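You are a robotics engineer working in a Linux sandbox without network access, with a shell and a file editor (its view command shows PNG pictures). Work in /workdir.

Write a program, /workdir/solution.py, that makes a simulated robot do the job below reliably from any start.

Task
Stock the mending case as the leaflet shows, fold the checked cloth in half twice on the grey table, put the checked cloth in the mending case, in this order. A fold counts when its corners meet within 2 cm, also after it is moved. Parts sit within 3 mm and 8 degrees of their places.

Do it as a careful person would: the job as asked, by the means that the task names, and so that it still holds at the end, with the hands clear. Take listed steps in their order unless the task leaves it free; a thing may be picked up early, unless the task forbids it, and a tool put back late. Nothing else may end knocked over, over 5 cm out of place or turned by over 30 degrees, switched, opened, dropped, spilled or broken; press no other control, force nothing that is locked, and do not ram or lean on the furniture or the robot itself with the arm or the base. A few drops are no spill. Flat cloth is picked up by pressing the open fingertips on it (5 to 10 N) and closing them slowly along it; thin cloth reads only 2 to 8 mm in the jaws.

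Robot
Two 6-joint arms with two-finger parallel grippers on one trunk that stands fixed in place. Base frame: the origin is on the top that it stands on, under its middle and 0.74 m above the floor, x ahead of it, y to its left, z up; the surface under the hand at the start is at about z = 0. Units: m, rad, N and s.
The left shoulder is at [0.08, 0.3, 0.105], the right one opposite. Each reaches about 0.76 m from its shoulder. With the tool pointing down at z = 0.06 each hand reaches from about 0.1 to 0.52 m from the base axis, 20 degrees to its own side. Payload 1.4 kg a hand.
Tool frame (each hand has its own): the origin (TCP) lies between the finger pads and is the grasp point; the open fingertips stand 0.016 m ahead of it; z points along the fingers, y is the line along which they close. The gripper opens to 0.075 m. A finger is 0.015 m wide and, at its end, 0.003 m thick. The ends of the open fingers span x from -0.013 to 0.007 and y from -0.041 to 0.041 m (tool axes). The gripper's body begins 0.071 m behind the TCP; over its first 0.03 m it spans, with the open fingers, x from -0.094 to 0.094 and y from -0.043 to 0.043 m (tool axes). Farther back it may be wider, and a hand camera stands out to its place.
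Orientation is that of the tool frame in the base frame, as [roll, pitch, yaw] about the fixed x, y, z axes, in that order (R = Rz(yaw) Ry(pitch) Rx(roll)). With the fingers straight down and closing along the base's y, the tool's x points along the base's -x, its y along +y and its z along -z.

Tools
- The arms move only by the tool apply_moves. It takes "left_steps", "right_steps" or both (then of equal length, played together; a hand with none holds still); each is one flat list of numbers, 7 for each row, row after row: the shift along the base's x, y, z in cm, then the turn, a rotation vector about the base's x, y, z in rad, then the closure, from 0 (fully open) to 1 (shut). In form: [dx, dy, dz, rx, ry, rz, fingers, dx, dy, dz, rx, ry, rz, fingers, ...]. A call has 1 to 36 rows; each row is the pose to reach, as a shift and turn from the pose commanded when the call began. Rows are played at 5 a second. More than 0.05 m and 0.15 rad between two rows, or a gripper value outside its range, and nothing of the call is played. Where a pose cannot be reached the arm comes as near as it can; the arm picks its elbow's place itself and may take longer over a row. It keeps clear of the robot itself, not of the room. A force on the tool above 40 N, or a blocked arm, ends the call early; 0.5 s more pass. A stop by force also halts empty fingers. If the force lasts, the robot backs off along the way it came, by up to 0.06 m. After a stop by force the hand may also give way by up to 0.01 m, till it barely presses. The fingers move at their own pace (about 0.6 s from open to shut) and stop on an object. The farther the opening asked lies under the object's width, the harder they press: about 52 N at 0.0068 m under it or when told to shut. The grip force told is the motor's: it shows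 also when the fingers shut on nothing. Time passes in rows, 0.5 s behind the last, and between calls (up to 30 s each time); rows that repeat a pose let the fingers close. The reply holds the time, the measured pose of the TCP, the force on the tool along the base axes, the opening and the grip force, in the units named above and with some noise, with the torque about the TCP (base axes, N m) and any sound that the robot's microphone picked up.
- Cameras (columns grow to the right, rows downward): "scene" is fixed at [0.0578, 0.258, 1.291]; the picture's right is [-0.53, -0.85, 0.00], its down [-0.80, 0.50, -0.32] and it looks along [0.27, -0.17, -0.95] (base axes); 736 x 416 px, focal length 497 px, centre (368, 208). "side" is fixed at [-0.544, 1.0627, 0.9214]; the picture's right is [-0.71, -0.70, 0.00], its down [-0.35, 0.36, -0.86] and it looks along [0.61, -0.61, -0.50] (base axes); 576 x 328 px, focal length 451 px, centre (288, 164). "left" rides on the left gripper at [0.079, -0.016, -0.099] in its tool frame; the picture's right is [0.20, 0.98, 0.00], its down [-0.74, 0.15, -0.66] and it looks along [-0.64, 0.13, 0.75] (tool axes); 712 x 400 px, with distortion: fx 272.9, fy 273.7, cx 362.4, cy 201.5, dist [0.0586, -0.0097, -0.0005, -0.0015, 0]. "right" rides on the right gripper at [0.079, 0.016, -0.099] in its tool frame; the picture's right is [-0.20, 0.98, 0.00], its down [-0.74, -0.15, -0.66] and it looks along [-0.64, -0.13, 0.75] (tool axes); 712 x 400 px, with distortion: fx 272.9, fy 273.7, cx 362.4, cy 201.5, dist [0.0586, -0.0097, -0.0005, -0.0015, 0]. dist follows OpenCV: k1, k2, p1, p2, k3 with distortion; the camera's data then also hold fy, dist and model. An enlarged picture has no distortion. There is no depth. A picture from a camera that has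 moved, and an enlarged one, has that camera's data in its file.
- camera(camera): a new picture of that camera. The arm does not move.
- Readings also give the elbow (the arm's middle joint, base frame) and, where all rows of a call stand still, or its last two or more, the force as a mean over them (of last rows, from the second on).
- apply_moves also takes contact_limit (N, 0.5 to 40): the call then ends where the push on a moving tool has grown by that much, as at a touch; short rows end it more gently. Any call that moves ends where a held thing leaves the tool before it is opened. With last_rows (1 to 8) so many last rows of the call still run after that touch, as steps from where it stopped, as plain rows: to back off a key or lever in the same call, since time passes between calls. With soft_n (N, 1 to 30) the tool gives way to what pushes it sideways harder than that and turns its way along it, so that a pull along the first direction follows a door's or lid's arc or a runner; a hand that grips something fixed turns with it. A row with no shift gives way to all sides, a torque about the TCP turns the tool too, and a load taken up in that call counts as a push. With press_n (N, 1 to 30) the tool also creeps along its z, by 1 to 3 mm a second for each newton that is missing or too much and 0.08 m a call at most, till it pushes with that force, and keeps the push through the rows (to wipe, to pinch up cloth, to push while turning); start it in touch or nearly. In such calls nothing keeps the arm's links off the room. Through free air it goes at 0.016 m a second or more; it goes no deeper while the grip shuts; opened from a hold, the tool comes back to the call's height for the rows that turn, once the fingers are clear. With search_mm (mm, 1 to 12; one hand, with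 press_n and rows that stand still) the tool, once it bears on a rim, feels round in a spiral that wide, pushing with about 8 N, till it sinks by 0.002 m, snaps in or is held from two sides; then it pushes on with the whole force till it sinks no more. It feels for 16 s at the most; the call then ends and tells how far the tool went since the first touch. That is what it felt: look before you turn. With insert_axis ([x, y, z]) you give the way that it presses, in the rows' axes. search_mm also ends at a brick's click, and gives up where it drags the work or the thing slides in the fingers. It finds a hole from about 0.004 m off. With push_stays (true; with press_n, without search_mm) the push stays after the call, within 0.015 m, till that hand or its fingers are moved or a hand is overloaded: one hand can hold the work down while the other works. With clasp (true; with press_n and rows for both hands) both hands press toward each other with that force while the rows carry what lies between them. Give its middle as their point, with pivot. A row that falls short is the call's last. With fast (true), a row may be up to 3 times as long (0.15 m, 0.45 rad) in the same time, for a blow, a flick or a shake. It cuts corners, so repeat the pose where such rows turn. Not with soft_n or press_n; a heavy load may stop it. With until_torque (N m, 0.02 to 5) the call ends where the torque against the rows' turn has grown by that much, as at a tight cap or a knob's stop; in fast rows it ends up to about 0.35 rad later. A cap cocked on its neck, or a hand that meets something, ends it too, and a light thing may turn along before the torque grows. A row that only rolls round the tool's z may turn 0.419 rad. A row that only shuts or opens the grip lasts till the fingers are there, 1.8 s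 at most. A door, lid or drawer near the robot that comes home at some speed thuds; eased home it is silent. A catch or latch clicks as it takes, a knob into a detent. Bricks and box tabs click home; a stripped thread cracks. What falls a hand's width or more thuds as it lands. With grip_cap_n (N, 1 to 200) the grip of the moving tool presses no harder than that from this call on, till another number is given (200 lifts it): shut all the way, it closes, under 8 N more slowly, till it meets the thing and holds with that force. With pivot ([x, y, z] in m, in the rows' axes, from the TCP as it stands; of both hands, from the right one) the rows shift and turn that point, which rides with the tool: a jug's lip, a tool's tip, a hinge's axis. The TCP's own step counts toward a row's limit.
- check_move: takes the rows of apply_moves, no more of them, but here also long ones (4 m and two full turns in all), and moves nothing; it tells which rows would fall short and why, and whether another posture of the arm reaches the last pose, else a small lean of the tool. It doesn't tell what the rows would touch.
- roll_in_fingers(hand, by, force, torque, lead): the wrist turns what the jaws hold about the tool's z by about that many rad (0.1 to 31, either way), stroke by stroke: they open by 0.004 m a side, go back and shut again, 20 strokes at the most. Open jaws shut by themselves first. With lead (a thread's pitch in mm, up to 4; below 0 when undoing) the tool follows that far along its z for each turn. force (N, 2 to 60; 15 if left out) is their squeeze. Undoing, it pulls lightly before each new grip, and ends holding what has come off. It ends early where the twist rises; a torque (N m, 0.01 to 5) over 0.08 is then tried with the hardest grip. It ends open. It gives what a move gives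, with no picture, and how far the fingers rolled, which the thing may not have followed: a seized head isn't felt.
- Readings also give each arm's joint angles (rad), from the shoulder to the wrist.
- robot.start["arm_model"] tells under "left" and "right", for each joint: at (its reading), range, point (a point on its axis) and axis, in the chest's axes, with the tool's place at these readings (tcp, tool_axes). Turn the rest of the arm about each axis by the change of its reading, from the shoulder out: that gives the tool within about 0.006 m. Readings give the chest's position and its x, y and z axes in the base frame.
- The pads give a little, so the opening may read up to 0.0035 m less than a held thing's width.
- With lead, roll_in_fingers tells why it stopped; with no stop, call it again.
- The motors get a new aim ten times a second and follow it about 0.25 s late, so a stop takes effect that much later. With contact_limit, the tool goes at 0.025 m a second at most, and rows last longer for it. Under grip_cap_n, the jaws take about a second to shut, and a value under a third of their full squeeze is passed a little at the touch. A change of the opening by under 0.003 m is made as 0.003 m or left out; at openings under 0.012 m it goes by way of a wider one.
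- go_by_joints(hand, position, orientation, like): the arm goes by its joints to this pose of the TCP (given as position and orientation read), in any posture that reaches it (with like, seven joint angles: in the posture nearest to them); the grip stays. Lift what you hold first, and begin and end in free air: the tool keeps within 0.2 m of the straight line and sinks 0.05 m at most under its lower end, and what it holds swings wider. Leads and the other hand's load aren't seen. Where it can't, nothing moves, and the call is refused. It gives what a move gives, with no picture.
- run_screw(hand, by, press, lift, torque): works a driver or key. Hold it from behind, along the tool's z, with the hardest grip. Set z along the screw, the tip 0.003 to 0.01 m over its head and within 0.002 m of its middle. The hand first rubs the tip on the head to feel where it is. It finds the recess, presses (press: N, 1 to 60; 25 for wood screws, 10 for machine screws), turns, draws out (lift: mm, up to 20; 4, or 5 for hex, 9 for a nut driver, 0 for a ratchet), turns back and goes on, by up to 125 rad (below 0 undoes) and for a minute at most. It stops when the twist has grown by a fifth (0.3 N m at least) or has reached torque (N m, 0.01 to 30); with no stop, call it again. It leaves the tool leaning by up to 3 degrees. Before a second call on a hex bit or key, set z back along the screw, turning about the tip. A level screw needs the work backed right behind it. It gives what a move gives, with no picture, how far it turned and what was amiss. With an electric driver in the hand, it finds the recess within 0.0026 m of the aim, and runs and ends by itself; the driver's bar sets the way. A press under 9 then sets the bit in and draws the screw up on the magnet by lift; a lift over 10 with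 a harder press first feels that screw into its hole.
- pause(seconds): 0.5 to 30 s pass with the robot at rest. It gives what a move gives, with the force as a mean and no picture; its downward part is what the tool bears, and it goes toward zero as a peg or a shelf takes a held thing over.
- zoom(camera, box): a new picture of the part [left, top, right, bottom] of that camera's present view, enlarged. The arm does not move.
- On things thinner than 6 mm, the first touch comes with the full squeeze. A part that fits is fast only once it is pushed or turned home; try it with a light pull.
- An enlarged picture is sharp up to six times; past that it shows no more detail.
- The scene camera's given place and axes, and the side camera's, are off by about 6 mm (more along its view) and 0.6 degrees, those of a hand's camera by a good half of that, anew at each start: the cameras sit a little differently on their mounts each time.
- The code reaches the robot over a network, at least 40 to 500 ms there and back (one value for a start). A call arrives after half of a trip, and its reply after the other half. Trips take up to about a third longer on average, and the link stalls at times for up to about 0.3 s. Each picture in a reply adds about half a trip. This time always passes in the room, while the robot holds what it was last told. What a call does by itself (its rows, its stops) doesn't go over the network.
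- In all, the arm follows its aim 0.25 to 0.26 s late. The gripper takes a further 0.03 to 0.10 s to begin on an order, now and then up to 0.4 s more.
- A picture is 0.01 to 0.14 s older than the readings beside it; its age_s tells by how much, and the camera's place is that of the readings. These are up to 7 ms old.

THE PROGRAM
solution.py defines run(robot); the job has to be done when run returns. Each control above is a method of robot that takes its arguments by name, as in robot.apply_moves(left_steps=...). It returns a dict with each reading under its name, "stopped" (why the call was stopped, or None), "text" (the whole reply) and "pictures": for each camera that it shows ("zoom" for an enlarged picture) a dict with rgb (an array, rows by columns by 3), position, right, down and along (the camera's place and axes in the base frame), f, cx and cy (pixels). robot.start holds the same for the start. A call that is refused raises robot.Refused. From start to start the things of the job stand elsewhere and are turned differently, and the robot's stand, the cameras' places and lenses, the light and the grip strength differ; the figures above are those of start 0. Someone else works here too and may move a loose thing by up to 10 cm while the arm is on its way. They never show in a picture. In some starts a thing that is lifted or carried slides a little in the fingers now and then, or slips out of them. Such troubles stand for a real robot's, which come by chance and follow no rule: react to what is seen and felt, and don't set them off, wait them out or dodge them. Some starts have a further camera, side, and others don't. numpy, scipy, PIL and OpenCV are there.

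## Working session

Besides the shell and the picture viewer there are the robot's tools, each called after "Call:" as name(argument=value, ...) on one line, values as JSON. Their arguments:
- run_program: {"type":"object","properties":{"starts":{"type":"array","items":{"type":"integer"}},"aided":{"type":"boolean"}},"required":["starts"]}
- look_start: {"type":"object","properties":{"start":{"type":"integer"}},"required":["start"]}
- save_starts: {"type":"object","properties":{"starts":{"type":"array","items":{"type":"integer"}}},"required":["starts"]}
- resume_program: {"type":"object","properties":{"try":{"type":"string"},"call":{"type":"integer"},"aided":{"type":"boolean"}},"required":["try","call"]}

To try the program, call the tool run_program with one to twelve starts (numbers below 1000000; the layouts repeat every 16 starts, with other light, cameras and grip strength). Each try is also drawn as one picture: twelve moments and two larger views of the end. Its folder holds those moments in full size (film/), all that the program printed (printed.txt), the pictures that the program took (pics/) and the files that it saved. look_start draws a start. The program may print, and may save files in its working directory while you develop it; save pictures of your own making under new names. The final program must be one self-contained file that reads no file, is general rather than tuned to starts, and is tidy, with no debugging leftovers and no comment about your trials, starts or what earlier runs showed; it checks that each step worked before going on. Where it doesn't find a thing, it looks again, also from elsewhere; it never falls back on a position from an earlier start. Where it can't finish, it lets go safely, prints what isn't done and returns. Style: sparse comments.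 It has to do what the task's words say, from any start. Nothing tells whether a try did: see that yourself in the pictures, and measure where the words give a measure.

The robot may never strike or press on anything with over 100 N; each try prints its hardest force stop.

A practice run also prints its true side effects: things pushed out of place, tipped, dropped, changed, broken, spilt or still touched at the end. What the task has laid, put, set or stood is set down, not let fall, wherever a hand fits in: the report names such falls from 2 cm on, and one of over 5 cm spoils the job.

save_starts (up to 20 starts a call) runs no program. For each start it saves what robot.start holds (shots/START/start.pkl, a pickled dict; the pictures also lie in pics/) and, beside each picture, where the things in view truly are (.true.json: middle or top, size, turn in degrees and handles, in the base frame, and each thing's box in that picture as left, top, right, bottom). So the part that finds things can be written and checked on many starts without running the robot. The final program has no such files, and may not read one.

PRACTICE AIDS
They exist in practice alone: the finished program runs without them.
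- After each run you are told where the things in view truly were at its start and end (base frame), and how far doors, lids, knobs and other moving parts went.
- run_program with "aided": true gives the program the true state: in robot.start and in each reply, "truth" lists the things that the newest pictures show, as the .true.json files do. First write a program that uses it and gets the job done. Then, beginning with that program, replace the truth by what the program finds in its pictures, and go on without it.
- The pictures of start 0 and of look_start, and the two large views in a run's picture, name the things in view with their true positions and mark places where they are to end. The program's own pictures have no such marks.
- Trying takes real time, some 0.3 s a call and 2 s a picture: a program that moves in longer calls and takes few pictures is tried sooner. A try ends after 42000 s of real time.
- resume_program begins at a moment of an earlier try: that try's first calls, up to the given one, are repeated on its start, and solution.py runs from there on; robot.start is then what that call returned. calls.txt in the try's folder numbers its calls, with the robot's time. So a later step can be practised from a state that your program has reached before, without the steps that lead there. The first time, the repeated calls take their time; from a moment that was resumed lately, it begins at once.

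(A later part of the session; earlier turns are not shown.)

```bash
cd /workdir && cat > e.py <<'E'
from ed import *
f='7_cloth.py'
sub('1_geometry.py','from itertools import islice, product','from itertools import product')
sub(f,"""    LAYERS, INSETS, SPLAYS, STRETCH = 2, (.028, .028), (.6, .55), .005
""","""    LAYERS, INSETS, SPLAYS, STRETCH = 2, (.028, .027), (.6, .55), .005
    TILT, HALF, LANDING = .35, .164, -.028
""")
between(f,"""    def make(self, beside):
        self.insets[self.rig.right] = T['inset']""","\n\nTOW_PATH",'''    def track_lying_end(self, reach=.03):
        """Follow the lying end, which the pull drags along and turns a little."""
        (left, right), before = self.arms, dict(self.corners)
        self.see_corners([right], -1, reach)
        turn = rot((before[right] - self.corners[right])[1] / CLOTH * Z)
        self.onward = turn @ self.onward
        self.corners[left] = self.corners[right] + turn @ (before[left] - before[right])

    def roll_to_middle(self):
        """Pull level until the new fold has rolled to the middle; it moves half as far as the hands."""
        right, onward = self.rig.right, self.LANDING - .028
        for share in (.55, .8):
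            self.settle(onward, .021, self.TILT)
            before = self.corners[right]
            with suppress(Trouble):
                self.track_lying_end()
            onward += (before - self.corners[right]) @ self.onward
            guess = self.corners[right] - self.HALF * self.onward + .005 * Z
            crease = find_corner([self.rig.look(guess + grid([-.12, .12], [-.12, .12], [0]))], guess, self.onward, self.inward(right))
            goal = self.LANDING if crease is None else onward + 2.1 * (guess - crease) @ self.onward
            dev('NOTE roll', onward * 1000, crease is not None and (guess - crease) @ self.onward * 1000, goal * 1000)  #D
            goal = np.clip(.75 * goal + .25 * self.LANDING, self.LANDING - .02, self.LANDING + .006)
            onward += max(goal - onward, 0) * (.55 if share < .6 else 1)
        self.settle(onward, .02, self.TILT)
        return onward

    def make(self, beside):
        self.take_up()
        self.go((.05, .08))
        self.square_up(beside + [.28, .16, 0])
        self.splays = dict(zip(self.arms, (.68, .44)))
        dev_now(self.rig, 'lift'); dev_look(self.arms)  #D
        self.go((-.14, .17, .3), (-.18, .17, .5))
        self.go((-.14, .11, .4))
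        self.go((-.085, .05, self.TILT))
        dev_now(self.rig, 'low')  #D
        self.track_lying_end(.05)
        self.insets = dict(zip(self.arms, np.add(self.INSETS, [-.003, .003])))
        dev_held(self.arms)  #D
        self.go((self.LANDING - .042, .03, self.TILT))
        onward = self.roll_to_middle()
        self.settle(onward, .01, self.TILT)
        dev_now(self.rig, 'down'); dev_step(self)  #D
        self.stroke_open(onward)
        self.leave()
        return Sheet(pose(np.mean([*self.corners.values()], 0) + CLOTH / 4 * X), [CLOTH / 2, CLOTH / 2])

    def stroke_open(self, onward):
        """Let go of the pinched ridge, which now lies folded back, and stroke it flat."""
        gaps = np.array([.008, .016, .026, .036, .036])
        self.rig.play({arm: ([self.tool(arm, onward, .01, self.TILT, gap) for gap in gaps], gaps) for arm in self.arms})
        dev_now(self.rig, 'wide')  #D
        self.go((onward, .032, .1, .036), (onward, .05, 0, .036), step=.006)
        dev_now(self.rig, 'open'); dev_step(self)  #D
        for inset in (.029, .015):
            self.insets[self.rig.right] = inset
            self.stroke(onward - .016, 1, .06)
''')
sub(f,'''        for share in (.55, .8):''','''        for share in (.55, 1):''')
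sub(f,"(.55 if share < .6 else 1)","share")
between(f,"T = dict(","\n\n\ndef squeeze","T = dict()  #D")
sub(f,"depth = T['deep'] if self.LAYERS > 1 else .032","depth = .031 + .001 * self.LAYERS")
sub(f,"-T['sweep'] * toward","-.07 * toward")
sub(f,"T['hang']",".34",0)
sub(f,"in T['arc']]","in ((.028, .06), (.011, .032), (.009, .03))]")
sub(f,"T['force']","PEAK_FORCE",0)
sub(f,"T['lead']",".01")
sub(f,"T['cap']","25")
sub(f,"PINCH_FORCE, PIN_FORCE = 9, 3.5","PINCH_FORCE, PEAK_FORCE, PIN_FORCE = 9, 18, 3.5")
E
python3 e.py; grep -n "T\[\|T\.get" src/[0-9]*.py; cat src/6_stock.py; cat src/3_room.py | sed -n 90,150p
```

```text
src/3_room.py:81:    drawings[:, 0] = drawings[:, 2] * LEAFLET[2, 0] / LEAFLET[2, 2]
src/3_room.py:115:        slope = unit(LEAFLET[2] - LEAFLET[1])
src/4_parts.py:34:        r, z, share, kind, when, slope = rows.T[:6]


# ---------------------------------------------------------------- stocking

ORDER = ('pin pot', 'tape measure', 'thimble', 'needle tube', 'teal', 'orange', 'pink', 'grey', 'brown')
PINCH = np.array([0, 0, .009])
PARTS_MIDDLE = np.array([.1, -.18, 0])


def around(part, spare):
    return part.middle + grid(*[[-1, 1]] * 3) * (abs(part.axis) * part.shape.height / 2 + part.shape.radius * .7 + spare)


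def standing_lean(axes):
    """The lean of the hand at which a held part with this axis stands upright."""
    return np.arctan2(-axes[..., 0], -axes[..., 2])


class Stocker:
    """Finds the parts and sets them into the case with the right hand."""

    def __init__(self, rig):
        self.rig, self.room, self.arm = rig, rig.room, rig.right
        self.spots = self.room.free_spots(.003)
        self.unseen = np.ones(len(self.spots))
        self.searches = self.failures = 0
        self.fallen = None

    def detect(self, view, spots):
        """Parts that stand near the spots, and the fallen one however it lies."""
        view = view.reduced(2500 / np.median(view.scale(spots)))
        parts = [part for name in ORDER for part in find_standing(view, name, spots)]
        if self.fallen:
            parts += find_fallen(view, self.fallen.name, spots)
        for part in parts:
            if part.name in THREADS:
                part.name = thread_of(view, part)
                part.shape = SHAPES[part.name]
        return distinct(parts)

    def note(self, view, within=np.inf):
        """Add what is new in the view to the room."""
        near = (norm(self.spots - view.eye) < within) & view.shows(view.project(self.spots + .02 * Z))
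        self.unseen[near] *= .2
        if not self.fallen:
            near &= self.spots[:, 2] == 0
        for part in self.detect(view, self.spots[near]) if near.any() else ():
            if part.merit > .38 and not any(old.distance(part.middle) < .006 or old.hides(part.middle[None], view.eye)
                                            for old in self.room.parts):
                self.room.parts.append(part)
                dev('noted', part)  #D

    def search(self):
        """Look where least has been seen, in turn with the scene camera and with the hand."""
        arm, case = self.arm, self.room.case
        centre, radius = (self.fallen.foot, .1 + .03 * self.searches) if self.fallen else (apply(case, PARTS_MIDDLE), .45)
        interest = self.unseen * np.exp(-(norm(self.spots - centre) / radius) ** 4)
        sample = self.rig.random.choice(self.spots, 300, p=interest / interest.sum())
        if self.searches % 3 == 0:
            arm.stand_aside(sample)
            for spot in [centre] if self.fallen and not self.searches else apply(case, grid([-.08, .25], [-.16], [0])):
                self.note(self.rig.look(spot + grid([-.19, .19], [-.22, .22], [0])))
        else:
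            tools = np.concatenate([arm.viewpoints(spot, (.24, .34), 25, .03) for spot in sample[:30]])
            tools = tools[tools[:, 2, 3] > .11]
            covered = arm.sees(tools, sample) & (norm(sample - place(tools @ arm.mount)[:, None]) < .4)
            arm.go_to_any(tools[np.argsort(-covered.sum(1))])
            self.note(arm.look(sample if self.fallen else None), .5)
        self.searches += 1

    def face(self, part):
        """Go where the hand camera has a close and slanting view of the part."""
        arm = self.arm
        tools = arm.viewpoints(part.middle, (.19, .3), 600)
        tools = tools[tools[:, 2, 3] > .1]
        eyes = place(tools @ arm.mount)
        steepness = np.maximum(unit(eyes - part.middle)[:, 2] - .8, 0)
        arm.go_to_any(tools[np.argsort(arm.effort(tools) + 40 * steepness - 6 * self.room.in_sight(part, eyes))])

    def inspect(self, part):
        """Name a part from near by, or strike it off."""
        self.face(part)
        self.room.parts.remove(part)
        spots = self.room.grounded(part.foot + grid(span(.018, .003), span(.018, .003), [0]))
        found = self.detect(self.arm.look(around(part, .025)), spots)
        dev('inspected', part, found)  #D
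        if found and found[0].merit > .42:
            for old in self.room.parts:
                old.known &= old.name != found[0].name
            self.room.parts[:] = [old for old in self.room.parts if norm(old.middle - found[0].middle) > .017]
            self.room.parts.append(found[0])
            found[0].known = True

    def find(self, name):
        def likelihood(part):
            return part.merit + (part.name == name) + 2 * (part.name in THREADS and name in THREADS or part.name == name)

        last_search = min(self.searches + 9, 24)
        for _ in range(40):
            for part in self.room.parts:
                if part.known and part.name == name:
                    return part
            doubtful = [part for part in self.room.parts if not part.known and likelihood(part) > 2]
            if doubtful:
                self.inspect(max(doubtful, key=likelihood))
            elif self.searches < last_search:
                self.search()
            else:
                break
        self.fallen = self.fallen or Part(name, apply(self.room.case, PARTS_MIDDLE))
        raise Trouble('it was not found')

    def seat(self, name, mouth=False):
        x, y, top, bottom = SEATS[name]
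        return apply(self.room.case, [x, y, top if mouth else bottom])

    def holds(self, part, leans, spare, without=None):
        """Tool poses that hold a part, with their leans and costs, the cheapest first."""
        arm, outward = self.arm, heading(self.arm.outward(part.foot))
        if part.upright:
            turns, point = span(2, .1), part.foot + (part.shape.reach + TIP - PINCH[2]) * Z
        else:
            turns, point = (heading(part.axis) - outward) % PI - [0, PI], part.middle + .003 * Z
        turns, leans = grid(turns, leans).T
        matrices = hand_down(outward + turns, leans)
        tools = pose(point - matrices @ PINCH, matrices)
        room = np.min([arm.clearance(each, part.shape.width + spare, without=without)
                       for each in (tools, backed(tools, .025), backed(tools, .05), shifted(tools, .04 * Z))], 0)
        strain = np.nan_to_num(np.maximum(-.62 - backward(arm.root, tools)[:, 2], 0))
        costs = 2 * abs(leans - .1) + .4 * abs(turns) + .02 / np.clip(room, 1e-4, .012) + 20 * strain
        if part is without:
            costs += 3 * ~self.room.in_sight(part, place(tools @ arm.mount))
        if not part.upright:
            costs += 40 * abs(standing_lean(part.axis @ matrices) - .15)
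        order = [i for i in np.argsort(costs) if room[i] > .001]
        return tools[order], leans[order], costs[order]

    def choose_grasp(self, part):
        """A grasp and its opening; if possible one in which the part can go straight to its seat."""
        for all_leans in (np.arange(-.5, .81, .1), np.arange(-.55, 1, .025)):
            _, leans, costs = self.holds(Part(part.name, self.seat(part.name)), all_leans, .008, part)
            seat_costs = dict(zip(leans[::-1], costs[::-1]))
            options = [(cost + seat_costs.get(lean, 50) + .02 / spare, tool, spare)
                       for spare in (.028, .016) for tool, lean, cost in zip(*self.holds(part, all_leans, spare, part))]
            if options:
                break
        else:
            raise Trouble('it cannot be reached')
        cost, tool, spare = min(options, key=lambda option: option[0] + self.failures * self.rig.random.uniform(0, 4))
        dev('grasp', cost, backward(self.arm.root, tool), 'lean', np.arccos(min(1, -tool[2, 2])), spare)  #D
        return tool, part.shape.width + spare

    def sight(self, part, reach):
        """Find the part anew with the hand camera and return its shift; it is struck off if it has gone."""
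        view = self.arm.look(around(part, reach + .006))
        rough = view.reduced(2500 / view.scale(part.middle))
        guess = best_guess(rough, part.name, part.foot + grid(span(reach, .002), span(reach, .002), [0]), part.axis)
        if part.upright:
            guess = best_guess(rough, part.name, guess.foot + grid(span(.003, .0005), span(.003, .0005), [0]), part.axis)
        else:
            guess = closed_in(rough, guess, .003)
        fitted = fit_part(view, guess, .003, .002) if guess.merit > .2 else guess
        dev('sighted', part, guess, fitted)  #D
        if fitted.merit < .35:
            self.room.parts.remove(part)
            self.lose(part)
            raise Trouble('it is no longer where it was')
        shift, part.foot, part.axis = fitted.middle - part.middle, fitted.foot, fitted.axis
        return shift

    def pick(self, part):
        arm = self.arm
        grasp, opening = self.choose_grasp(part)
        arm.set_opening(opening)
        arm.travel(backed(grasp, .05))
        self.note(arm.look(), .28)
        grasp = shifted(grasp, self.sight(part, .016))
        if arm.clearance([grasp], without=part)[0] < -.004:
            raise Trouble('something is in the way')
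        arm.glide(backed(grasp, .045))
        arm.settle(grasp, .01)
        for _ in range(3):
            grasp = shifted(grasp, self.sight(part, .008))
            miss = apply(inverse(grasp) @ arm.tool, PINCH) - PINCH
            dev('grasp miss', miss * 1000)  #D
            if (abs(miss) < .002).all():
                break
            arm.settle(shifted(arm.goal, -grasp[:3, :3] @ miss))
        arm.set_opening(part.shape.width - .002, 5, grip_cap_n=25)
        arm.set_opening(0, 1)
        if abs(arm.gap - part.shape.width + .001) > .005:
            raise Trouble('the fingers did not close on it')
        self.room.parts.remove(part)
        self.fallen = None
        arm.held = held = part.moved(inverse(arm.tool))
        held.foot, held.axis = held.foot * [1, 0, 1], unit(held.axis * [1, 0, 1])
        self.check_hold()
        arm.glide(arm.raised(arm.goal, .022 + .7 * self.room.grounded(part.foot)[2]), .008)

    def holding(self):
        return self.arm.gap > self.arm.held.shape.width - .006 and self.arm.read('finger_force') > 3

    def check_hold(self):
        """Measure how the part sits in the fingers."""
        arm, held = self.arm, self.arm.held
        if not self.holding():
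            raise Trouble('it slipped out of the fingers')
        view = arm.look(around(held.moved(arm.tool), .008))
        fitted = fit_part(view, held.moved(arm.tool), 3e-5, .001)
        if fitted.merit < .62:
            dev('not as held', fitted.moved(inverse(arm.tool)))  #D
            slides = grid(span(.012, .0015), span(.6, .075), span(.018, .0015))
            axes = rot(slides * Y) @ held.axis
            feet = held.middle + slides * [1, 0, 1] - axes * held.shape.height / 2
            guess = best_guess(view.reduced(2000 / view.scale(fitted.middle)), held.name, apply(arm.tool, feet),
                               axes @ arm.tool[:3, :3].T)
            slid = max((fit_part(view, each, .0003, .02) for each in (fitted, guess)), key=lambda part: part.merit)
            if slid.merit > fitted.merit + .12:
                fitted = slid
        dev('held', fitted.moved(inverse(arm.tool)), level=1 if norm(fitted.foot - held.moved(arm.tool).foot) > .0004 else 2)  #D
        if fitted.merit < .3:
            raise Trouble('it is not seen in the fingers')
        arm.held = fitted.moved(inverse(arm.tool))

    def see_case(self, last):
        """The case's frame as the arm has it in its present posture."""
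        arm = self.arm
        view, held = arm.look(), [arm.held.moved(arm.tool)] if arm.held else []
        for doubt in (.002, .005) if last is not self.room.case else (.004, .0015):
            camera = fit_case(view, last, doubt, self.room.parts + held)
            if camera is not None:
                return view.frame @ inverse(camera)
        dev('NO CASE FIT')  #D
        return last

    def held_in_case(self, case):
        """The held part in the case's frame, and that frame seen anew."""
        self.check_hold()
        case = self.see_case(case)
        part = self.arm.held.moved(inverse(case) @ self.arm.tool)
        dev('in case', part, 'off', (part.foot - SEATS[part.name][:3]) * 1000, 'drift', (apply(case, SEATS[part.name][:3]) - self.seat(part.name, True)) * 1000)  #D
        return part, case

    def standing_poses(self, spot, most_lean=PI):
        """Tool poses that stand the held part on the spot, the best first, and the room round them."""
        arm, held = self.arm, self.arm.held
        turns = span(2, .1)
        matrices = hand_down(heading(arm.outward(spot)) + turns, np.clip(standing_lean(held.axis), -most_lean, most_lean))
        tools = pose(spot + held.shape.resting_height(matrices @ (held.axis * [1, 0, 1])) * Z - matrices @ held.middle, matrices)
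        room = np.min([arm.clearance(each, held.shape.width + .008)
                       for each in (tools, backed(tools, .025), backed(tools, .05), shifted(tools, .04 * Z))], 0)
        order = [i for i in np.argsort(.4 * abs(turns) + .02 / np.clip(room, 1e-4, .012)) if room[i] > -.001]
        return tools[order], room[order]

    def push_down(self, depth, case):
        self.arm.quiver(line(self.arm.goal, shifted(self.arm.goal, -depth * Z), .001 if depth < .011 else .002, rows=6), 1.15)
        return self.held_in_case(case)

    def insert(self):
        arm, name = self.arm, self.arm.held.name
        x, y, top, bottom = SEATS[name]
        dev_drop(self)  #D
        arm.go_to_any(shifted(self.standing_poses(self.seat(name))[0], (top - bottom + .016) * Z))
        part, case = self.held_in_case(self.room.case)
        for _ in range(3):
            upright = rot(case[:3, :3] @ np.cross(part.axis, Z))
            hover = pose(apply(case, [x, y, top + .004]), upright) @ pose(-apply(case, part.foot)) @ arm.tool
            if arm.clearance([hover, shifted(hover, (bottom - top - .004) * Z)]).min() < -.003:
                raise Trouble('it has turned in the fingers')
            arm.settle(hover)
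            part, case = self.held_in_case(case)
            if part.axis[2] > np.cos(.035):
                break
        hover = shifted(hover, case[:3, :3] @ ([x, y, top + .003] - part.foot))
        for attempt in range(12):
            arm.settle(hover)
            part, case = self.push_down(.0105, case)
            if .001 < top - part.foot[2] < .0035:
                part, case = self.push_down(.004, case)
            if part.foot[2] < top - .003:
                break
            if part.axis[2] < np.cos(.12) or norm(part.foot - [x, y, top]) > .008:
                raise Trouble('it has slid in the fingers')
            eye = apply(inverse(case), place(arm.tool @ arm.mount))
            on_rim = eye + (part.foot - eye) * (top - .0003 - eye[2]) / (part.foot[2] - eye[2])
            scatter = rot(2.4 * attempt * Z) @ X * .0005 * np.sqrt(max(attempt - 1, 0))
            hover = shifted(hover, case[:3, :3] @ flat([x, y, top] - on_rim + scatter) * (.6 if attempt else .8))
            dev('on rim', (on_rim - [x, y, top]) * 1000)  #D
        else:
            raise Trouble('it does not go in')
        dev('PECKS', name, attempt + 1)  #D
        for _ in range(3):
            part, case = self.push_down(part.foot[2] - bottom + .004, case)
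            if part.foot[2] < bottom + .0015:
                break
        arm.glide(shifted(arm.goal, (arm.tool[2, 3] - arm.goal[2, 3]) * Z))
        part = self.release()
        if not self.sits(part, case):
            self.face(part)
            if not self.sits(part, self.room.case):
                raise Trouble('it does not sit in its place')
        part.foot, part.axis = self.seat(name), Z

    def sits(self, part, case):
        case, seat = self.see_case(case), self.seat(part.name)
        view = self.arm.look(around(part, .008))
        view.frame = self.room.case @ inverse(case) @ view.frame
        seen = fit_part(view, Part(part.name, seat), .0001, .02)
        dev('SEATED', seen, (seen.foot - seat) * 1000)  #D
        return seen.merit > .4 and norm(seen.foot - seat) < .0017 and seen.axis[2] > np.cos(.1)

    def release(self):
        arm, part = self.arm, self.arm.held.moved(self.arm.tool)
        arm.held, part.known = None, True
        self.room.parts.append(part)
        arm.set_opening(part.shape.width + .01, 3)
        arm.withdraw()
        if norm(place(arm.goal) - place(arm.tool)) > .009:
            arm.retake_aim()
        return part

    def set_aside(self):
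        """Stand the held part, as upright as the hand can, on a free spot within easy reach."""
        arm, room = self.arm, self.room
        spots = self.spots[(self.unseen < .3) & (apply(inverse(room.case), self.spots)[:, 1] < .06)][::23]
        ease = (np.minimum(room.distance(flat(spots) + .03 * Z), .06) - .5 * abs(norm(spots - flat(place(arm.root))) - .3)
                - .1 * norm(spots - place(arm.tool)) + room.on_table(spots, .05))
        for lean in np.arange(min(abs(standing_lean(arm.held.axis)), 1.1), -.01, -.07):
            choices = (self.standing_poses(spot, lean) for spot in spots[np.argsort(-ease)[:300:10]])
            tools = [tools[0] for tools, clear in choices if len(tools) and clear[0] > .001]
            if tools:
                break
        else:
            raise Trouble('there is no room to set it down')
        arm.go_to_any(shifted(np.array(tools), .02 * Z))
        self.check_hold()
        part = arm.held.moved(arm.tool)
        spot = room.grounded(part.middle)
        dev('ASIDE', spot, 'lean', standing_lean(arm.held.axis), lean)  #D
        arm.quiver(line(arm.goal, shifted(arm.tool, spot + (part.shape.resting_height(part.axis) - .003) * Z - part.middle), .002), 1)
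        part = self.release()
        if part.axis[2] < .995:
            part.foot, part.axis, part.known, self.fallen = spot, Z, False, part
            self.lose(part)

    def recover(self):
        """Get the hand free and empty after a step that did not work."""
        arm = self.arm
        self.rig.call('pause', seconds=.5)
        if norm(place(arm.goal) - place(arm.tool)) > .009 or arm.halted:
            arm.retake_aim()
        if arm.held is not None and self.holding():
            arm.glide(arm.raised(arm.goal, .03), .008)
            with suppress(Trouble):
                self.check_hold()
            self.set_aside()
            return
        if arm.held is not None:
            self.fallen, arm.held = Part(arm.held.name, self.room.grounded(tip(arm.tool))), None
            self.lose(self.fallen)
        if arm.tool[2, 3] < .07:
            arm.set_opening(min(arm.gap + .012, OPEN))
            arm.withdraw()

    def lose(self, part):
        dev('LOST', part)  #D
        self.unseen[norm(self.spots - part.foot) < .13], self.searches = 1, 0

    def fell_home(self):
        """Whether the fallen part has dropped into its seat."""
        part = Part(self.fallen.name, self.seat(self.fallen.name))
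        if norm(self.fallen.foot - part.foot) > .05:
            return False
        self.face(part)
        if not self.sits(part, self.room.case):
            return False
        self.room.parts[:] = [old for old in self.room.parts if norm(old.middle - part.middle) > .017] + [part]
        part.known = True
        return True

    def stock(self, name):
        """Set a part in its place. Returns the fault if that cannot be done."""
        save_state(self, self.rig, name[:4].strip())  #D
        self.fallen, self.searches = None, 0
        for self.failures in range(10):
            try:
                if self.failures:
                    self.recover()
                if not (self.fallen and self.fell_home()):
                    self.pick(self.find(name))
                    self.insert()
                return None
            except Trouble as trouble:
                reason = trouble
                dev('TROUBLE', name, reason)  #D
        self.recover()
        return f'set the {name}{" spool" * (name in THREADS)} in its place ({reason})'

    def stock_all(self):
        """Stock the case in the leaflet's order. Returns what could not be done."""
        while len(self.room.parts) < len(ORDER) and self.searches < 5:
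            self.search()
        return [fault for fault in map(self.stock, ORDER) if fault]


class Room:
    """What stands where, as far as it has been seen."""

    def __init__(self):
        self.table = self.leaflet = self.case = None
        self.parts = []

    def on_table(self, points, margin=0.):
        return (abs(apply(inverse(self.table), points)) < TABLE_HALF - margin)[..., :2].all(-1)

    def grounded(self, points):
        """The points let down onto the table or the case."""
        x, y, _ = np.moveaxis(apply(inverse(self.case), points), -1, 0)
        inside = (CASE_FRONT < x) & (x < CASE_BACK) & (abs(y) < CASE_SIDE)
        return flat(points) + np.multiply.outer(inside * np.where(x < TRAY_FRONT, BOARD, TRAY_FLOOR), Z)

    def far_distance(self, points):
        """Distance to the leaflet and to the walls that may stand behind and beside the table."""
        local = apply(inverse(self.table), points)
        walls = np.minimum(TABLE_HALF[0] - local[..., 0], TABLE_HALF[1] + .04 - abs(local[..., 1]))
        if self.leaflet is None:
            return walls
        local = apply(inverse(self.leaflet), points)
        slope = unit(LEAFLET[2] - LEAFLET[1])
        local[..., 0] = local[..., 0] * slope[2] - local[..., 2] * slope[0]
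        return np.minimum(walls, box_distance(local, [0, -.21, -1], [.15, .21, .29]))

    def distance(self, points, without=None):
        near = self.far_distance(points)
        low = points[..., 2] < .12
        things = [part.distance(points[low]) for part in self.parts if part is not without]
        if self.case is not None:
            things.append(case_distance(apply(inverse(self.case), points[low])))
        near[low] = np.min([near[low]] + things, 0)
        return near

    def in_sight(self, part, eyes):
        """From which places nothing stands before the part."""
        rays = part.middle + unit(eyes - part.middle)[:, None] * np.arange(.02, .16, .01)[:, None]
        return np.minimum(self.distance(rays, part), body_distance(rays)).min(1) > .008

    def free_spots(self, step):
        spots = self.grounded(apply(self.table, grid(span(TABLE_HALF[0], step), span(TABLE_HALF[1], step), [0])))
        above = spots + .004 * Z
        near = [self.far_distance(above), body_distance(above), case_distance(apply(inverse(self.case), above))]
        return spots[np.min(near, 0) > .002]
```

```bash
cd /workdir && cat src/4_parts.py; cat x/drop.py; cat lg
```

```text
# --------------------------------------------------------------- the parts

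NEAR, FAR, FLANK = range(3)
ALWAYS, TOP_SEEN, TOP_HIDDEN, FOOT_SEEN = range(4)
OFF_YELLOW = np.array([0, -.27, 1])


class Shape:
    """A round part: its outline and coloured patches as a camera sees them (sizes given in mm)."""

    def __init__(self, radius, height, width, reach, arcs, flanks, patches, flank_step=0):
        self.radius, self.height, self.width, self.reach = np.array([radius, height, width, reach]) / 1e3
        rows = [(r, z, share, kind, when, 0, *np.ones(3) * step) for r, z, kind, when, step in arcs
                for share in np.linspace(-.88, .88, 4 + int(r))]
        rows += [(r, z, side, FLANK, ALWAYS, (r1 - r0) / (z1 - z0), *np.ones(3) * side * flank_step)
                 for r0, z0, r1, z1 in flanks for r, z in np.linspace([r0, z0], [r1, z1], 3 + int((z1 - z0) / 3))
                 for side in (1, -1)]
        self.edge = np.array(rows) / np.r_[1e3, 1e3, np.ones(7)]
        self.args = arcs, flanks, patches  #D
        self.colours = [colour for colour, *_ in patches]
        self.patch = np.array([(r / 1e3, z / 1e3, share, kind, when, 0, i)
                               for i, (_, r, heights, kind, when) in enumerate(patches)
                               for z in heights for share in (-.55, 0, .55)])

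    def resting_height(self, axes):
        """How high the middle lies above the lowest point."""
        return abs(axes[..., 2:]) * self.height / 2 + norm(flat(axes))[..., None] * self.radius

    def lay_out(self, rows, foot, axis, eye):
        """Points, tangents and visibility of rows for each guess of foot and axis."""
        foot, axis = foot[:, None], axis[:, None]
        r, z, share, kind, when, slope = rows.T[:6]
        above = ((eye - foot) * axis).sum(-1)
        aside = eye - foot - above[..., None] * axis
        limit = np.arccos(np.minimum(r / norm(aside), 1))
        angle = np.where(kind == FAR, PI + share * (PI - limit), share * limit)[..., None]
        facing = unit(aside)
        sideways = np.cross(axis, facing)
        cosine, sine = np.cos(angle), np.sin(angle)
        out = cosine * facing + sine * sideways
        tangents = np.where((kind == FLANK)[:, None], axis + slope[:, None] * out,
                            cosine * sideways - sine * facing)
        top = above > self.height + .1 * norm(aside)
        shown = ((when == ALWAYS) | (when == TOP_SEEN) & top | (when == TOP_HIDDEN) & ~top
                 | (when == FOOT_SEEN) & (above < 0))
        return foot + r[:, None] * out + z[:, None] * axis, tangents, shown


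def spool(thread):
    return Shape(12.6, 34, 24.5, 14,
                 [(12.25, 33.85, FAR, TOP_SEEN, 0), (11.95, 33.9, NEAR, TOP_SEEN, 1),
                  (12, 33.9, NEAR, TOP_HIDDEN, 0), (3.3, 34, NEAR, TOP_SEEN, 1), (3.3, 34, FAR, TOP_SEEN, 1),
                  (12.5, 31.7, NEAR, ALWAYS, -1), (11.4, 2.9, NEAR, ALWAYS, 1),
                  (12.6, 1.9, NEAR, ALWAYS, 0), (12.2, 0, FAR, FOOT_SEEN, 0)],
                 [(11.6, 6, 11.7, 26)],
                 [(thread, 11.7, (7, 14, 21), NEAR, ALWAYS), ('white', 8.5, (34,), FAR, TOP_SEEN)])


SHAPES = {thread: spool(thread) for thread in THREADS}
SHAPES['pin pot'] = Shape(
    14.6, 26, 29, 12,
    [(14.5, 25.3, FAR, TOP_SEEN, 0), (13.55, 26.1, NEAR, TOP_SEEN, 1), (13.6, 26, NEAR, TOP_HIDDEN, 0),
     (14.55, 18.15, NEAR, ALWAYS, 0), (13.85, 1, NEAR, ALWAYS, 0), (13.5, .3, FAR, FOOT_SEEN, 0)],
    [(13.95, 3, 14.05, 14), (14.6, 20, 14.6, 24)],
    [('red', 14.5, (22,), NEAR, ALWAYS), ('red', 10, (26,), FAR, TOP_SEEN),
     ('clear', 14, (5, 11), NEAR, ALWAYS)])
SHAPES['tape measure'] = Shape(
    18, 16, 36, 8.5,
    [(17.75, 15.6, FAR, TOP_SEEN, OFF_YELLOW), (16.85, 16.1, NEAR, TOP_SEEN, 1), (17.2, 16, NEAR, TOP_HIDDEN, 0),
     (17.75, .9, NEAR, ALWAYS, OFF_YELLOW), (17.5, .3, FAR, FOOT_SEEN, 0)],
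    [(17.95, 2, 17.95, 14)],
    [('yellow', 18, (4, 11), NEAR, ALWAYS), ('yellow', 13, (16,), FAR, TOP_SEEN)], OFF_YELLOW)
SHAPES['thimble'] = Shape(
    9.1, 22, 17, 12,
    [(9, .3, NEAR, ALWAYS, 0), (9, .2, FAR, FOOT_SEEN, 0), (5, 22.3, FAR, TOP_SEEN, 0),
     (4.95, 22.3, NEAR, ALWAYS, 0)],
    [(8.65, 4, 8.2, 15)],
    [('gold', 8.3, (4, 10, 16), NEAR, ALWAYS), ('gold', 3, (22,), FAR, TOP_SEEN)])
SHAPES['needle tube'] = Shape(
    8.1, 61.5, 16, 30,
    [(6.5, 61.6, FAR, TOP_SEEN, 0), (6.55, 61.6, NEAR, TOP_SEEN, 1), (6.6, 61.6, NEAR, TOP_HIDDEN, 0),
     (8, 42.15, NEAR, ALWAYS, -1), (7.6, 0, NEAR, ALWAYS, 0), (7.45, 0, FAR, FOOT_SEEN, 0)],
    [(7.85, 3, 8, 40), (8.05, 45, 8.05, 58)],
    [('green', 7.9, (6, 17, 28, 38), NEAR, ALWAYS), ('clear', 8, (49, 56), NEAR, ALWAYS)])


class Part:
    """A part with the middle of its foot and its axis."""

    def __init__(self, name, foot, axis=Z, merit=1.):
        self.name, self.shape, self.foot, self.axis, self.merit = name, SHAPES[name], foot, axis, merit
        self.known = False
    def __repr__(self): return f'{self.name}{np.round(self.foot * 1000, 1)}{np.round(self.axis, 2)}{self.merit:.2f}'  #D

    @property
    def middle(self):
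        return self.foot + self.axis * self.shape.height / 2

    @property
    def upright(self):
        return self.axis[2] > .97

    def moved(self, frame):
        return Part(self.name, apply(frame, self.foot), frame[:3, :3] @ self.axis, self.merit)

    def distance(self, points):
        return rod_distance(points, self.foot, self.axis, self.shape.radius, self.shape.height)

    def balls(self):
        """Small balls round the part's side."""
        side = unit(np.cross(self.axis, X if abs(self.axis[0]) < .7 else Y))
        rim = ring(0 * Z, self.shape.radius - .002, 8)[0][:, :2] @ [side, np.cross(self.axis, side)]
        return np.array([[*self.foot + self.axis * height + out, .002] for out in rim
                         for height in np.linspace(.002, self.shape.height - .002, 3)])

    def hides(self, points, eye):
        rays = points[:, None] + unit(eye - points)[:, None] * np.arange(0, .13, .003)[:, None]
        return self.distance(rays).min(1) < .002

    def outline(self, eye):
        points, tangents, shown = self.shape.lay_out(self.shape.edge, self.foot[None], self.axis[None], eye)
        return points[0], tangents[0], shown[0]


def colour_merit(view, shape, feet, axes):
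    points, _, shown = shape.lay_out(shape.patch, feet, axes, view.eye)
    pixels = view.project(points)
    merit = 1.
    for i, colour in enumerate(shape.colours):
        group = shape.patch[:, 6] == i
        share = (lookup(view.colour(colour) * view.free, pixels[:, group])).mean(1)
        merit = merit * np.where(shown[:, group].any(1), .3 + .7 * share if i else share, .85)
    return merit


def part_merit(view, shape, feet, axes):
    points, tangents, shown = shape.lay_out(shape.edge[::2], feet, axes, view.eye)
    agreement, in_view = alignment(view, points, tangents)
    outline = (agreement * (shown & in_view)).sum(1) / shown.sum(1)
    return outline * np.sqrt(colour_merit(view, shape, feet, axes))


def best_guess(view, name, feet, axes):
    axes = np.broadcast_to(axes, feet.shape)
    merit = part_merit(view, SHAPES[name], feet, axes)
    best = merit.argmax()
    return Part(name, feet[best], axes[best], merit[best])


def find_standing(view, name, spots, tries=5):
    """Upright parts of this kind near any of the spots."""
    shape = SHAPES[name]
    merit = colour_merit(view, shape, spots, np.broadcast_to(Z, spots.shape))
    merit *= view.shows(view.project(spots + shape.height / 2 * Z))
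    if name in THREADS:
        light = np.log(view.soft.mean(2) + 10)
        tops = spots + shape.height * Z
        rim = lookup(light, view.project(tops[:, None] + ring(0 * Z, .008, 6)[0]))
        merit *= np.clip(.15 + 4 * (rim.min(1) - lookup(light, view.project(tops))), .05, 1)
    found = []
    while len(found) < tries and merit.max() > .03:
        spot = spots[merit.argmax()]
        merit[norm(spots - spot) < .012] = 0
        found.append(best_guess(view, name, spot + grid(span(.005, .001), span(.005, .001), [0]), Z))
    return [part for part in found if part.merit > .2]


def find_fallen(view, name, spots, tries=8):
    """Parts of this kind that lie, or stand on their head, near any of the spots."""
    shape = SHAPES[name]
    coarse = view.reduced(600 / np.median(view.scale(spots)))
    pixels = coarse.project(spots + shape.radius * Z)
    spots = spots[coarse.shows(pixels) & (lookup(blur(coarse.colour(shape.colours[0]), 5), pixels) > .05)]
    if not len(spots):
        return []
    axes = np.vstack([ring(0 * Z, 1, 24)[0], -Z])
    feet = spots + (shape.resting_height(axes) * Z - axes * shape.height / 2)[:, None]
    merit = np.array([part_merit(coarse, shape, *np.broadcast_arrays(*guesses)) for guesses in zip(feet, axes)])
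    found = []
    for _ in range(tries):
        i, j = np.unravel_index(merit.argmax(), merit.shape)
        merit[np.ix_(axes @ axes[i] > .7, norm(spots - spots[j]) < .008)] = -1
        found.append(closed_in(view, Part(name, feet[i, j], axes[i]), .002))
    return [part for part in found if not part.upright]


def closed_in(view, part, doubt):
    """The best guess near a part that may lie at any angle."""
    random = np.random.default_rng(0)
    guesses = random.normal(np.r_[part.middle, part.axis], [doubt, doubt, .001, .15, .15, .15], (2500, 6))
    for _ in range(7):
        axes = unit(guesses[:, 3:])
        feet = guesses[:, :3] - axes * part.shape.height / 2
        best = guesses[np.argsort(-part_merit(view, part.shape, feet, axes))[:25]]
        guesses = random.multivariate_normal(best.mean(0), 1.3 * np.cov(best.T), 400)
    return best_guess(view, part.name, feet, axes)


def thread_of(view, spool):
    """The colour of a spool's thread, judged against the grey round it."""
    rows = grid([.0117], np.linspace(.007, .025, 6), span(.75, .15), [NEAR], [ALWAYS], [0])
    points = spool.shape.lay_out(rows, spool.foot[None], spool.axis[None], view.eye)[0][0]
    seen = np.median(tint(lookup(view.soft, view.project(points))), 0) - tint(grey_of(view.rgb)) + TABLE_TINT
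    return min(THREADS, key=lambda thread: norm(seen - COLOURS[thread][:2]))


def fit_part(view, part, depth_doubt, tilt_doubt, reach=.002):
    """The part fitted to its edges, with the share of them that fit as its merit."""
    ray = unit(part.middle - view.eye)

    def changed(change):
        axis = unit(part.axis + np.cross(change[3:], part.axis))
        return Part(part.name, part.middle + change[:3] - axis * part.shape.height / 2, axis)

    change = np.zeros(6)
    for reach in (reach, .0015, .0008, .0005):
        points, tangents, shown = changed(change).outline(view.eye)
        found, pixels, across = view.edges(points[shown], tangents[shown], reach, part.shape.edge[shown, 6:])
        noise = max(.5, reach * view.scale(part.middle) / 4)
        used = np.flatnonzero(shown)[found]

        def misses(change):
            miss = ((view.project(changed(change).outline(view.eye)[0][used]) - pixels) * across).sum(1)
            return np.r_[np.sign(miss) * np.sqrt(np.log1p((miss / noise) ** 2)),
                         change[:3] / .02, change[:3] @ ray / depth_doubt, change[3:] / tilt_doubt]
        fit = least_squares(misses, change, x_scale=[.001] * 3 + [.03] * 3, max_nfev=15)
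        change = fit.x
    fitted = changed(change)
    fitted.merit = (abs(fit.fun[:-7]) < 1.2).sum() / max(view.shows(view.project(points[shown])).sum(), .6 * shown.sum())
    return fitted


def distinct(parts):
    """The best of the guesses that share a place."""
    kept = []
    for part in sorted(parts, key=lambda part: -part.merit):
        if all(norm(part.middle - other.middle) > .017 for other in kept):
            kept.append(part)
    return kept

def run(robot):
    try:
        n,rig=ready(robot); st=Stocker(rig); r=np.random.default_rng(n)
        T['drop']={name:r.uniform(.2,1.1) for name in ORDER}; T['tilt']=n%4!=0
        dev('END',st.stock_all())
        rig.right.stand_aside(apply(rig.room.case,rectangle(-.02,.06,.1,0))); rig.look(apply(rig.room.case,rectangle(-.1,.3,.3,.02)))
    except Exception: dev('CRASH',traceback.format_exc()[-700:])
#!/bin/bash
# lg RUN [pattern] : level-1 log lines
grep -v "^[0-9]* [0-9]*s     " /workdir/runs/$1/log.txt | tr -s ' ' | sed 's/\[ /[/g' | grep -E "${2:-.}" | cut -c1-${W:-200}
```

```bash
cd /workdir && cat runs/13[67]*/log.txt | grep inspected | python3 -c "
import sys,re
n=0
for l in sys.stdin:
    m=re.findall(r'([a-z ]+)\[([^\]]*)\]\[([^\]]*)\](\d\.\d+)',l); n+=1
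    if len(m)>2 and float(m[2][3])>.33: print(*[(a.strip()[-8:],[round(float(x)) for x in b.split()][:2],c.split()[2],d) for a,b,c,d in m[:3]])
print(n)"; for r in runs/137*; do echo == $r; W=150 ./lg ${r#runs/} 'TROUBLE|CRASH|inspected' | grep -B1 -E 'cannot|did not|short|not found|no room' | grep -v '^--' | cut -d' ' -f3- | sed 's/inspected .*\] *0\.[0-9]* \[/  /' | uniq -c | head -14; done
```

```text
== runs/137_start0
      1   pin pot[310.4 -168.8 20. ][-0.5 0.82 0.27]0.56]
      9 TROUBLE pin pot it cannot be reached
      1   thimble[229.3 -417.1 5.7][0.42 0.9 -0.06]0.85]
      1 TROUBLE thimble the right arm cannot get there
      1   thimble[285.2 -118.7 14.7][-0.67 -0.58 0.46]0.57, thimble[291.6 -109.6 35.8][0.01 -0.04 -1
      1 TROUBLE thimble the fingers did not close on it
      7 TROUBLE thimble the right arm fell short
== runs/137_start13
      1   tape measure[259.4 -384.6 27.9][-0.08 0.2 -0.98]0.67, tape measure[232.9 -388
      9 TROUBLE tape measure it cannot be reached
      1   thimble[270. -181.6 19.8][0.18 -0.98 -0.03]0.66, thimble[292.2 -191.2 5. ][-0.3 0
      1 TROUBLE thimble it cannot be reached
      1   needle tube[486.6 -317.9 10.3][-0.87 0.5 -0.04]0.65, needle tube[499.9 -301.4 -
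      9 TROUBLE needle tube it cannot be reached
      1   teal[425.2 -434.7 8.8][0.47 -0.88 -0.07]0.77, grey[404.7 -452.8 16.6][0.67 0.72 -0.2 ]
      1 TROUBLE teal the right arm cannot get there
      1   orange[223. -225.2 22.9][0.92 0.39 -0. ]0.77, orange[261.5 -237.1 23.7][0.56 0.82 
      1 TROUBLE orange the right arm cannot get there
      1   orange[292.1 -476.4 0. ][0. 0. 1.]0.90, orange[299.8 -490.2 -1.5][0.13 0.98 0.17]0.42]
      1 TROUBLE orange the right arm cannot get there
      1   pink[202.2 -224.3 41.4][0.56 0.13 -0.82]0.59]
      9 TROUBLE pink it cannot be reached
== runs/137_start2
      1   pin pot[367.3 -518.2 12.3][-0.89 0.46 0.03]0.84, pin pot[378.2 -528.2 24.7][-0.17 0.
      9 TROUBLE pin pot it cannot be reached
      1   pink[319.4 -567.1 0. ][0. 0. 1.]0.84, thimble[301.4 -580.1 0. ][0. 0. 1.]0.67]
     10 TROUBLE thimble it was not found
      1   needle tube[708.5 -352.2 4.9][-0.68 0.73 0.01]0.83, needle tube[687. -342.7 
      9 TROUBLE needle tube it cannot be reached
      1 TROUBLE teal something is in the way
      8 TROUBLE teal it cannot be reached
      1 TROUBLE orange something is in the way
      7 TROUBLE orange it cannot be reached
      1   pink[327.3 -518.7 32.2][-0.01 0.59 -0.81]0.49]
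      9 TROUBLE pink it cannot be reached
      1   grey[127.1 -511.7 36. ][-0.02 0.01 -1. ]0.78, grey[153.7 -491.1 16.9][-0.85 -0.52 -0
      1 TROUBLE grey the right arm cannot get there
== runs/137_start9
      1   pin pot[246.2 -314.3 21.9][0.99 -0.06 0.14]0.78]
      4 TROUBLE pin pot the fingers did not close on it
      5 TROUBLE pin pot it cannot be reached
      1   thimble[347. -273.8 12. ][-0.1 -0.99 -0.11]0.50, thimble[346.5 -272.3 9.2][-0.1 0.98 
      1 TROUBLE thimble the fingers did not close on it
      8 TROUBLE thimble it cannot be reached
      1   needle tube[287.8 -314.4 15.4][-0.59 0.81 0. ]0.72, needle tube[262.3 -288.7 2
      9 TROUBLE needle tube it cannot be reached
      1   teal[-25.5 -739.4 10.4][-0.98 0.18 0.03]0.48, teal[-46.2 -742.3 8.8][-0.96 0.29 0.02]
      9 TROUBLE teal it cannot be reached
      1   orange[236.9 -370.2 43.5][0.47 -0.33 -0.82]0.72, orange[283. -360.3 19.4][-0.1 -0
      1 TROUBLE orange the fingers did not close on it
      8 TROUBLE orange it cannot be reached
      1   pink[274. -171.3 10.9][-0.28 -0.96 -0.08]0.83]Traceback (most recent call last):
  File "<string>", line 6, in <module>
    if len(m)>2 and float(m[2][3])>.33: print(*[(a.strip()[-8:],[round(float(x)) for x in b.split()][:2],c.split()[2],d) for a,b,c,d in m[:3]])
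                                                                       ~~~~~^^^
ValueError: could not convert string to float: 'needle'
```

```bash
cd /workdir && for r in 137_start9 137_start0; do grep -B6 "did not close" runs/$r/log.txt | grep -E "sighted|miss|move|close" | tr -s ' ' | sed 's/\[ /[/g; s/sighted .*\] *0\.[0-9]* \([a-z ]*\[[^]]*\]\[[^]]*\]0\.[0-9]*\)$/S \1/' | cut -c1-130 | head -24; done; cat runs/13[67]*/log.txt | grep inspected | python3 -c "
import sys,re
n=0
for l in sys.stdin:
    m=re.findall(r'([a-z ]+)\[([^\]a-z]*)\]\[([^\]]*)\](\d\.\d+)',l); n+=1
    if len(m)>2 and float(m[2][3])>.33 and m[2][2].split()[2]=='1.': print(*[(a.strip()[-8:],[round(float(x)) for x in b.split()][:2],c.split()[2],d) for a,b,c,d in m[:3]])
print(n)"; sed -n '/^OPEN/,/^def backward/p' src/1_geometry.py | grep -v '^$' | head -70
```

```text
53 98s move r 15 [259.2 -312.9 38.7] F [1.4, -0.4, 0.3] gap 0.058 0.1
54 98s S pin pot[248. -311.1 24.9][1. -0.08 0.05]0.74
54 98s grasp miss [1.2709 -0.9828 -1.5602]
55 101s move r 7 {'grip_cap_n': 25} [259.1 -313.3 38.7] F [1.0, 1.1, 0.0] gap 0.0502 25.6
56 103s move r 3 [259.1 -313.3 38.7] F [1.0, 0.8, -0.3] gap 0.0502 25.6
56 103s TROUBLE pin pot the fingers did not close on it
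70 125s move r 15 [259. -311.6 37.4] F [0.2, 0.6, 0.3] gap 0.0561 0.0
71 125s S pin pot[246.9 -312.1 24.6][1. -0.05 0.07]0.60
71 125s grasp miss [1.5858 1.1371 0.0635]
72 129s move r 7 {'grip_cap_n': 25} [258.9 -312.2 37.6] F [1.3, 0.0, -0.6] gap 0.0502 24.9
73 130s move r 3 [258.9 -312.2 37.6] F [0.0, 0.3, -0.6] gap 0.0502 24.9
73 130s TROUBLE pin pot the fingers did not close on it
87 153s move r 15 [259.5 -311.4 38. ] F [0.2, 0.1, -0.6] gap 0.0561 0.0
88 153s S pin pot[247.3 -311.7 24.6][1. -0.05 0.06]0.52
88 153s grasp miss [1.5671 0.7485 -0.6869]
89 156s move r 7 {'grip_cap_n': 25} [259.5 -311.3 38. ] F [-0.8, 0.2, -0.6] gap 0.0502 25.0
90 158s move r 3 [259.5 -311.3 38. ] F [-0.2, -0.4, -0.3] gap 0.0502 25.5
90 158s TROUBLE pin pot the fingers did not close on it
108 188s move r 11 [259.8 -311.2 37.9] F [-1.4, -0.4, -1.4] gap 0.0563 0.1
109 188s S pin pot[247.5 -311. 24.5][1. -0.04 0.09]0.64
109 188s grasp miss [-0.6501 0.2671 -0.2992]
110 191s move r 7 {'grip_cap_n': 25} [259.8 -311.5 37.9] F [-1.5, 0.7, 0.1] gap 0.0502 25.2
111 193s move r 3 [259.8 -311.5 37.9] F [-0.9, 0.3, 0.0] gap 0.0502 25.4
111 193s TROUBLE pin pot the fingers did not close on it
201 402s S thimble[260.3 -135.9 28.4][-0.81 -0.59 -0.02]0.38
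201 402s grasp miss [-5.5 -1.3 4.1]
202 406s move r 11 [246.6 -145.9 36.8] F [-1.7, -1.1, -0.8] gap 0.0329 0.2
203 409s move r 7 {'grip_cap_n': 25} [247.4 -146.8 37.3] F [0.5, -1.5, 0.1] gap 0.0149 0.0
204 411s move r 3 [249.3 -148.9 37.3] F [-0.2, -1.3, 2.3] gap 0.0048 27.1
204 411s TROUBLE thimble the fingers did not close on it
('dle tube', [540, -483], '1.', '0.74') ('dle tube', [537, -484], '1.', '0.46') ('dle tube', [562, -490], '1.', '0.34')
('dle tube', [586, -563], '1.', '0.51') ('dle tube', [582, -563], '1.', '0.79') ('dle tube', [602, -572], '1.', '0.36')
(' thimble', [303, -579], '1.', '0.55') ('pink', [319, -567], '1.', '0.84') ('thimble', [301, -580], '1.', '0.67')
231
OPEN = .075
LOWER = np.array([-2.583, -1.536, -1.536, -3.107, -1.536, -2.059])
UPPER = np.array([2.583, 2.059, 1.483, -.035, 1.536, 2.059])
def hand_down(yaw, lean=0.):
    """Fingers down, camera looking along yaw; a positive lean points them ahead."""
    return rot(np.multiply.outer(yaw, Z)) @ rot(-np.multiply.outer(lean, Y)) @ DOWN
def tip(tools):
    return place(tools) + TIP * tools[..., :3, 2]
def at_tip(points, matrices):
    return backed(pose(points, matrices), TIP)
def swung(tool, turns):
    """The tool turned about its fingertips."""
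    return at_tip(tip(tool), rot(turns) @ tool[:3, :3])
def links(root, joints):
    """Frames of upper arm, forearm, wrist and tool for rows of joint angles."""
    def turn(i, axis):
        return rot(np.multiply.outer(joints[..., i], axis))
    upper = root @ pose(0 * Z, turn(0, Z)) @ pose([.02, 0, 0], turn(1, Y))
    fore = upper @ pose([0, 0, .264], turn(2, Y))
    wrist = fore @ pose([.245, 0, .06], turn(3, Y))
    tool = wrist @ pose([0, 0, -.074], turn(4, -X) @ turn(5, -Z) @ DOWN) @ pose(-WRIST)
    return upper, fore, wrist, tool
def forward(root, joints):
    return links(root, joints)[3]
def backward(root, tool):
```

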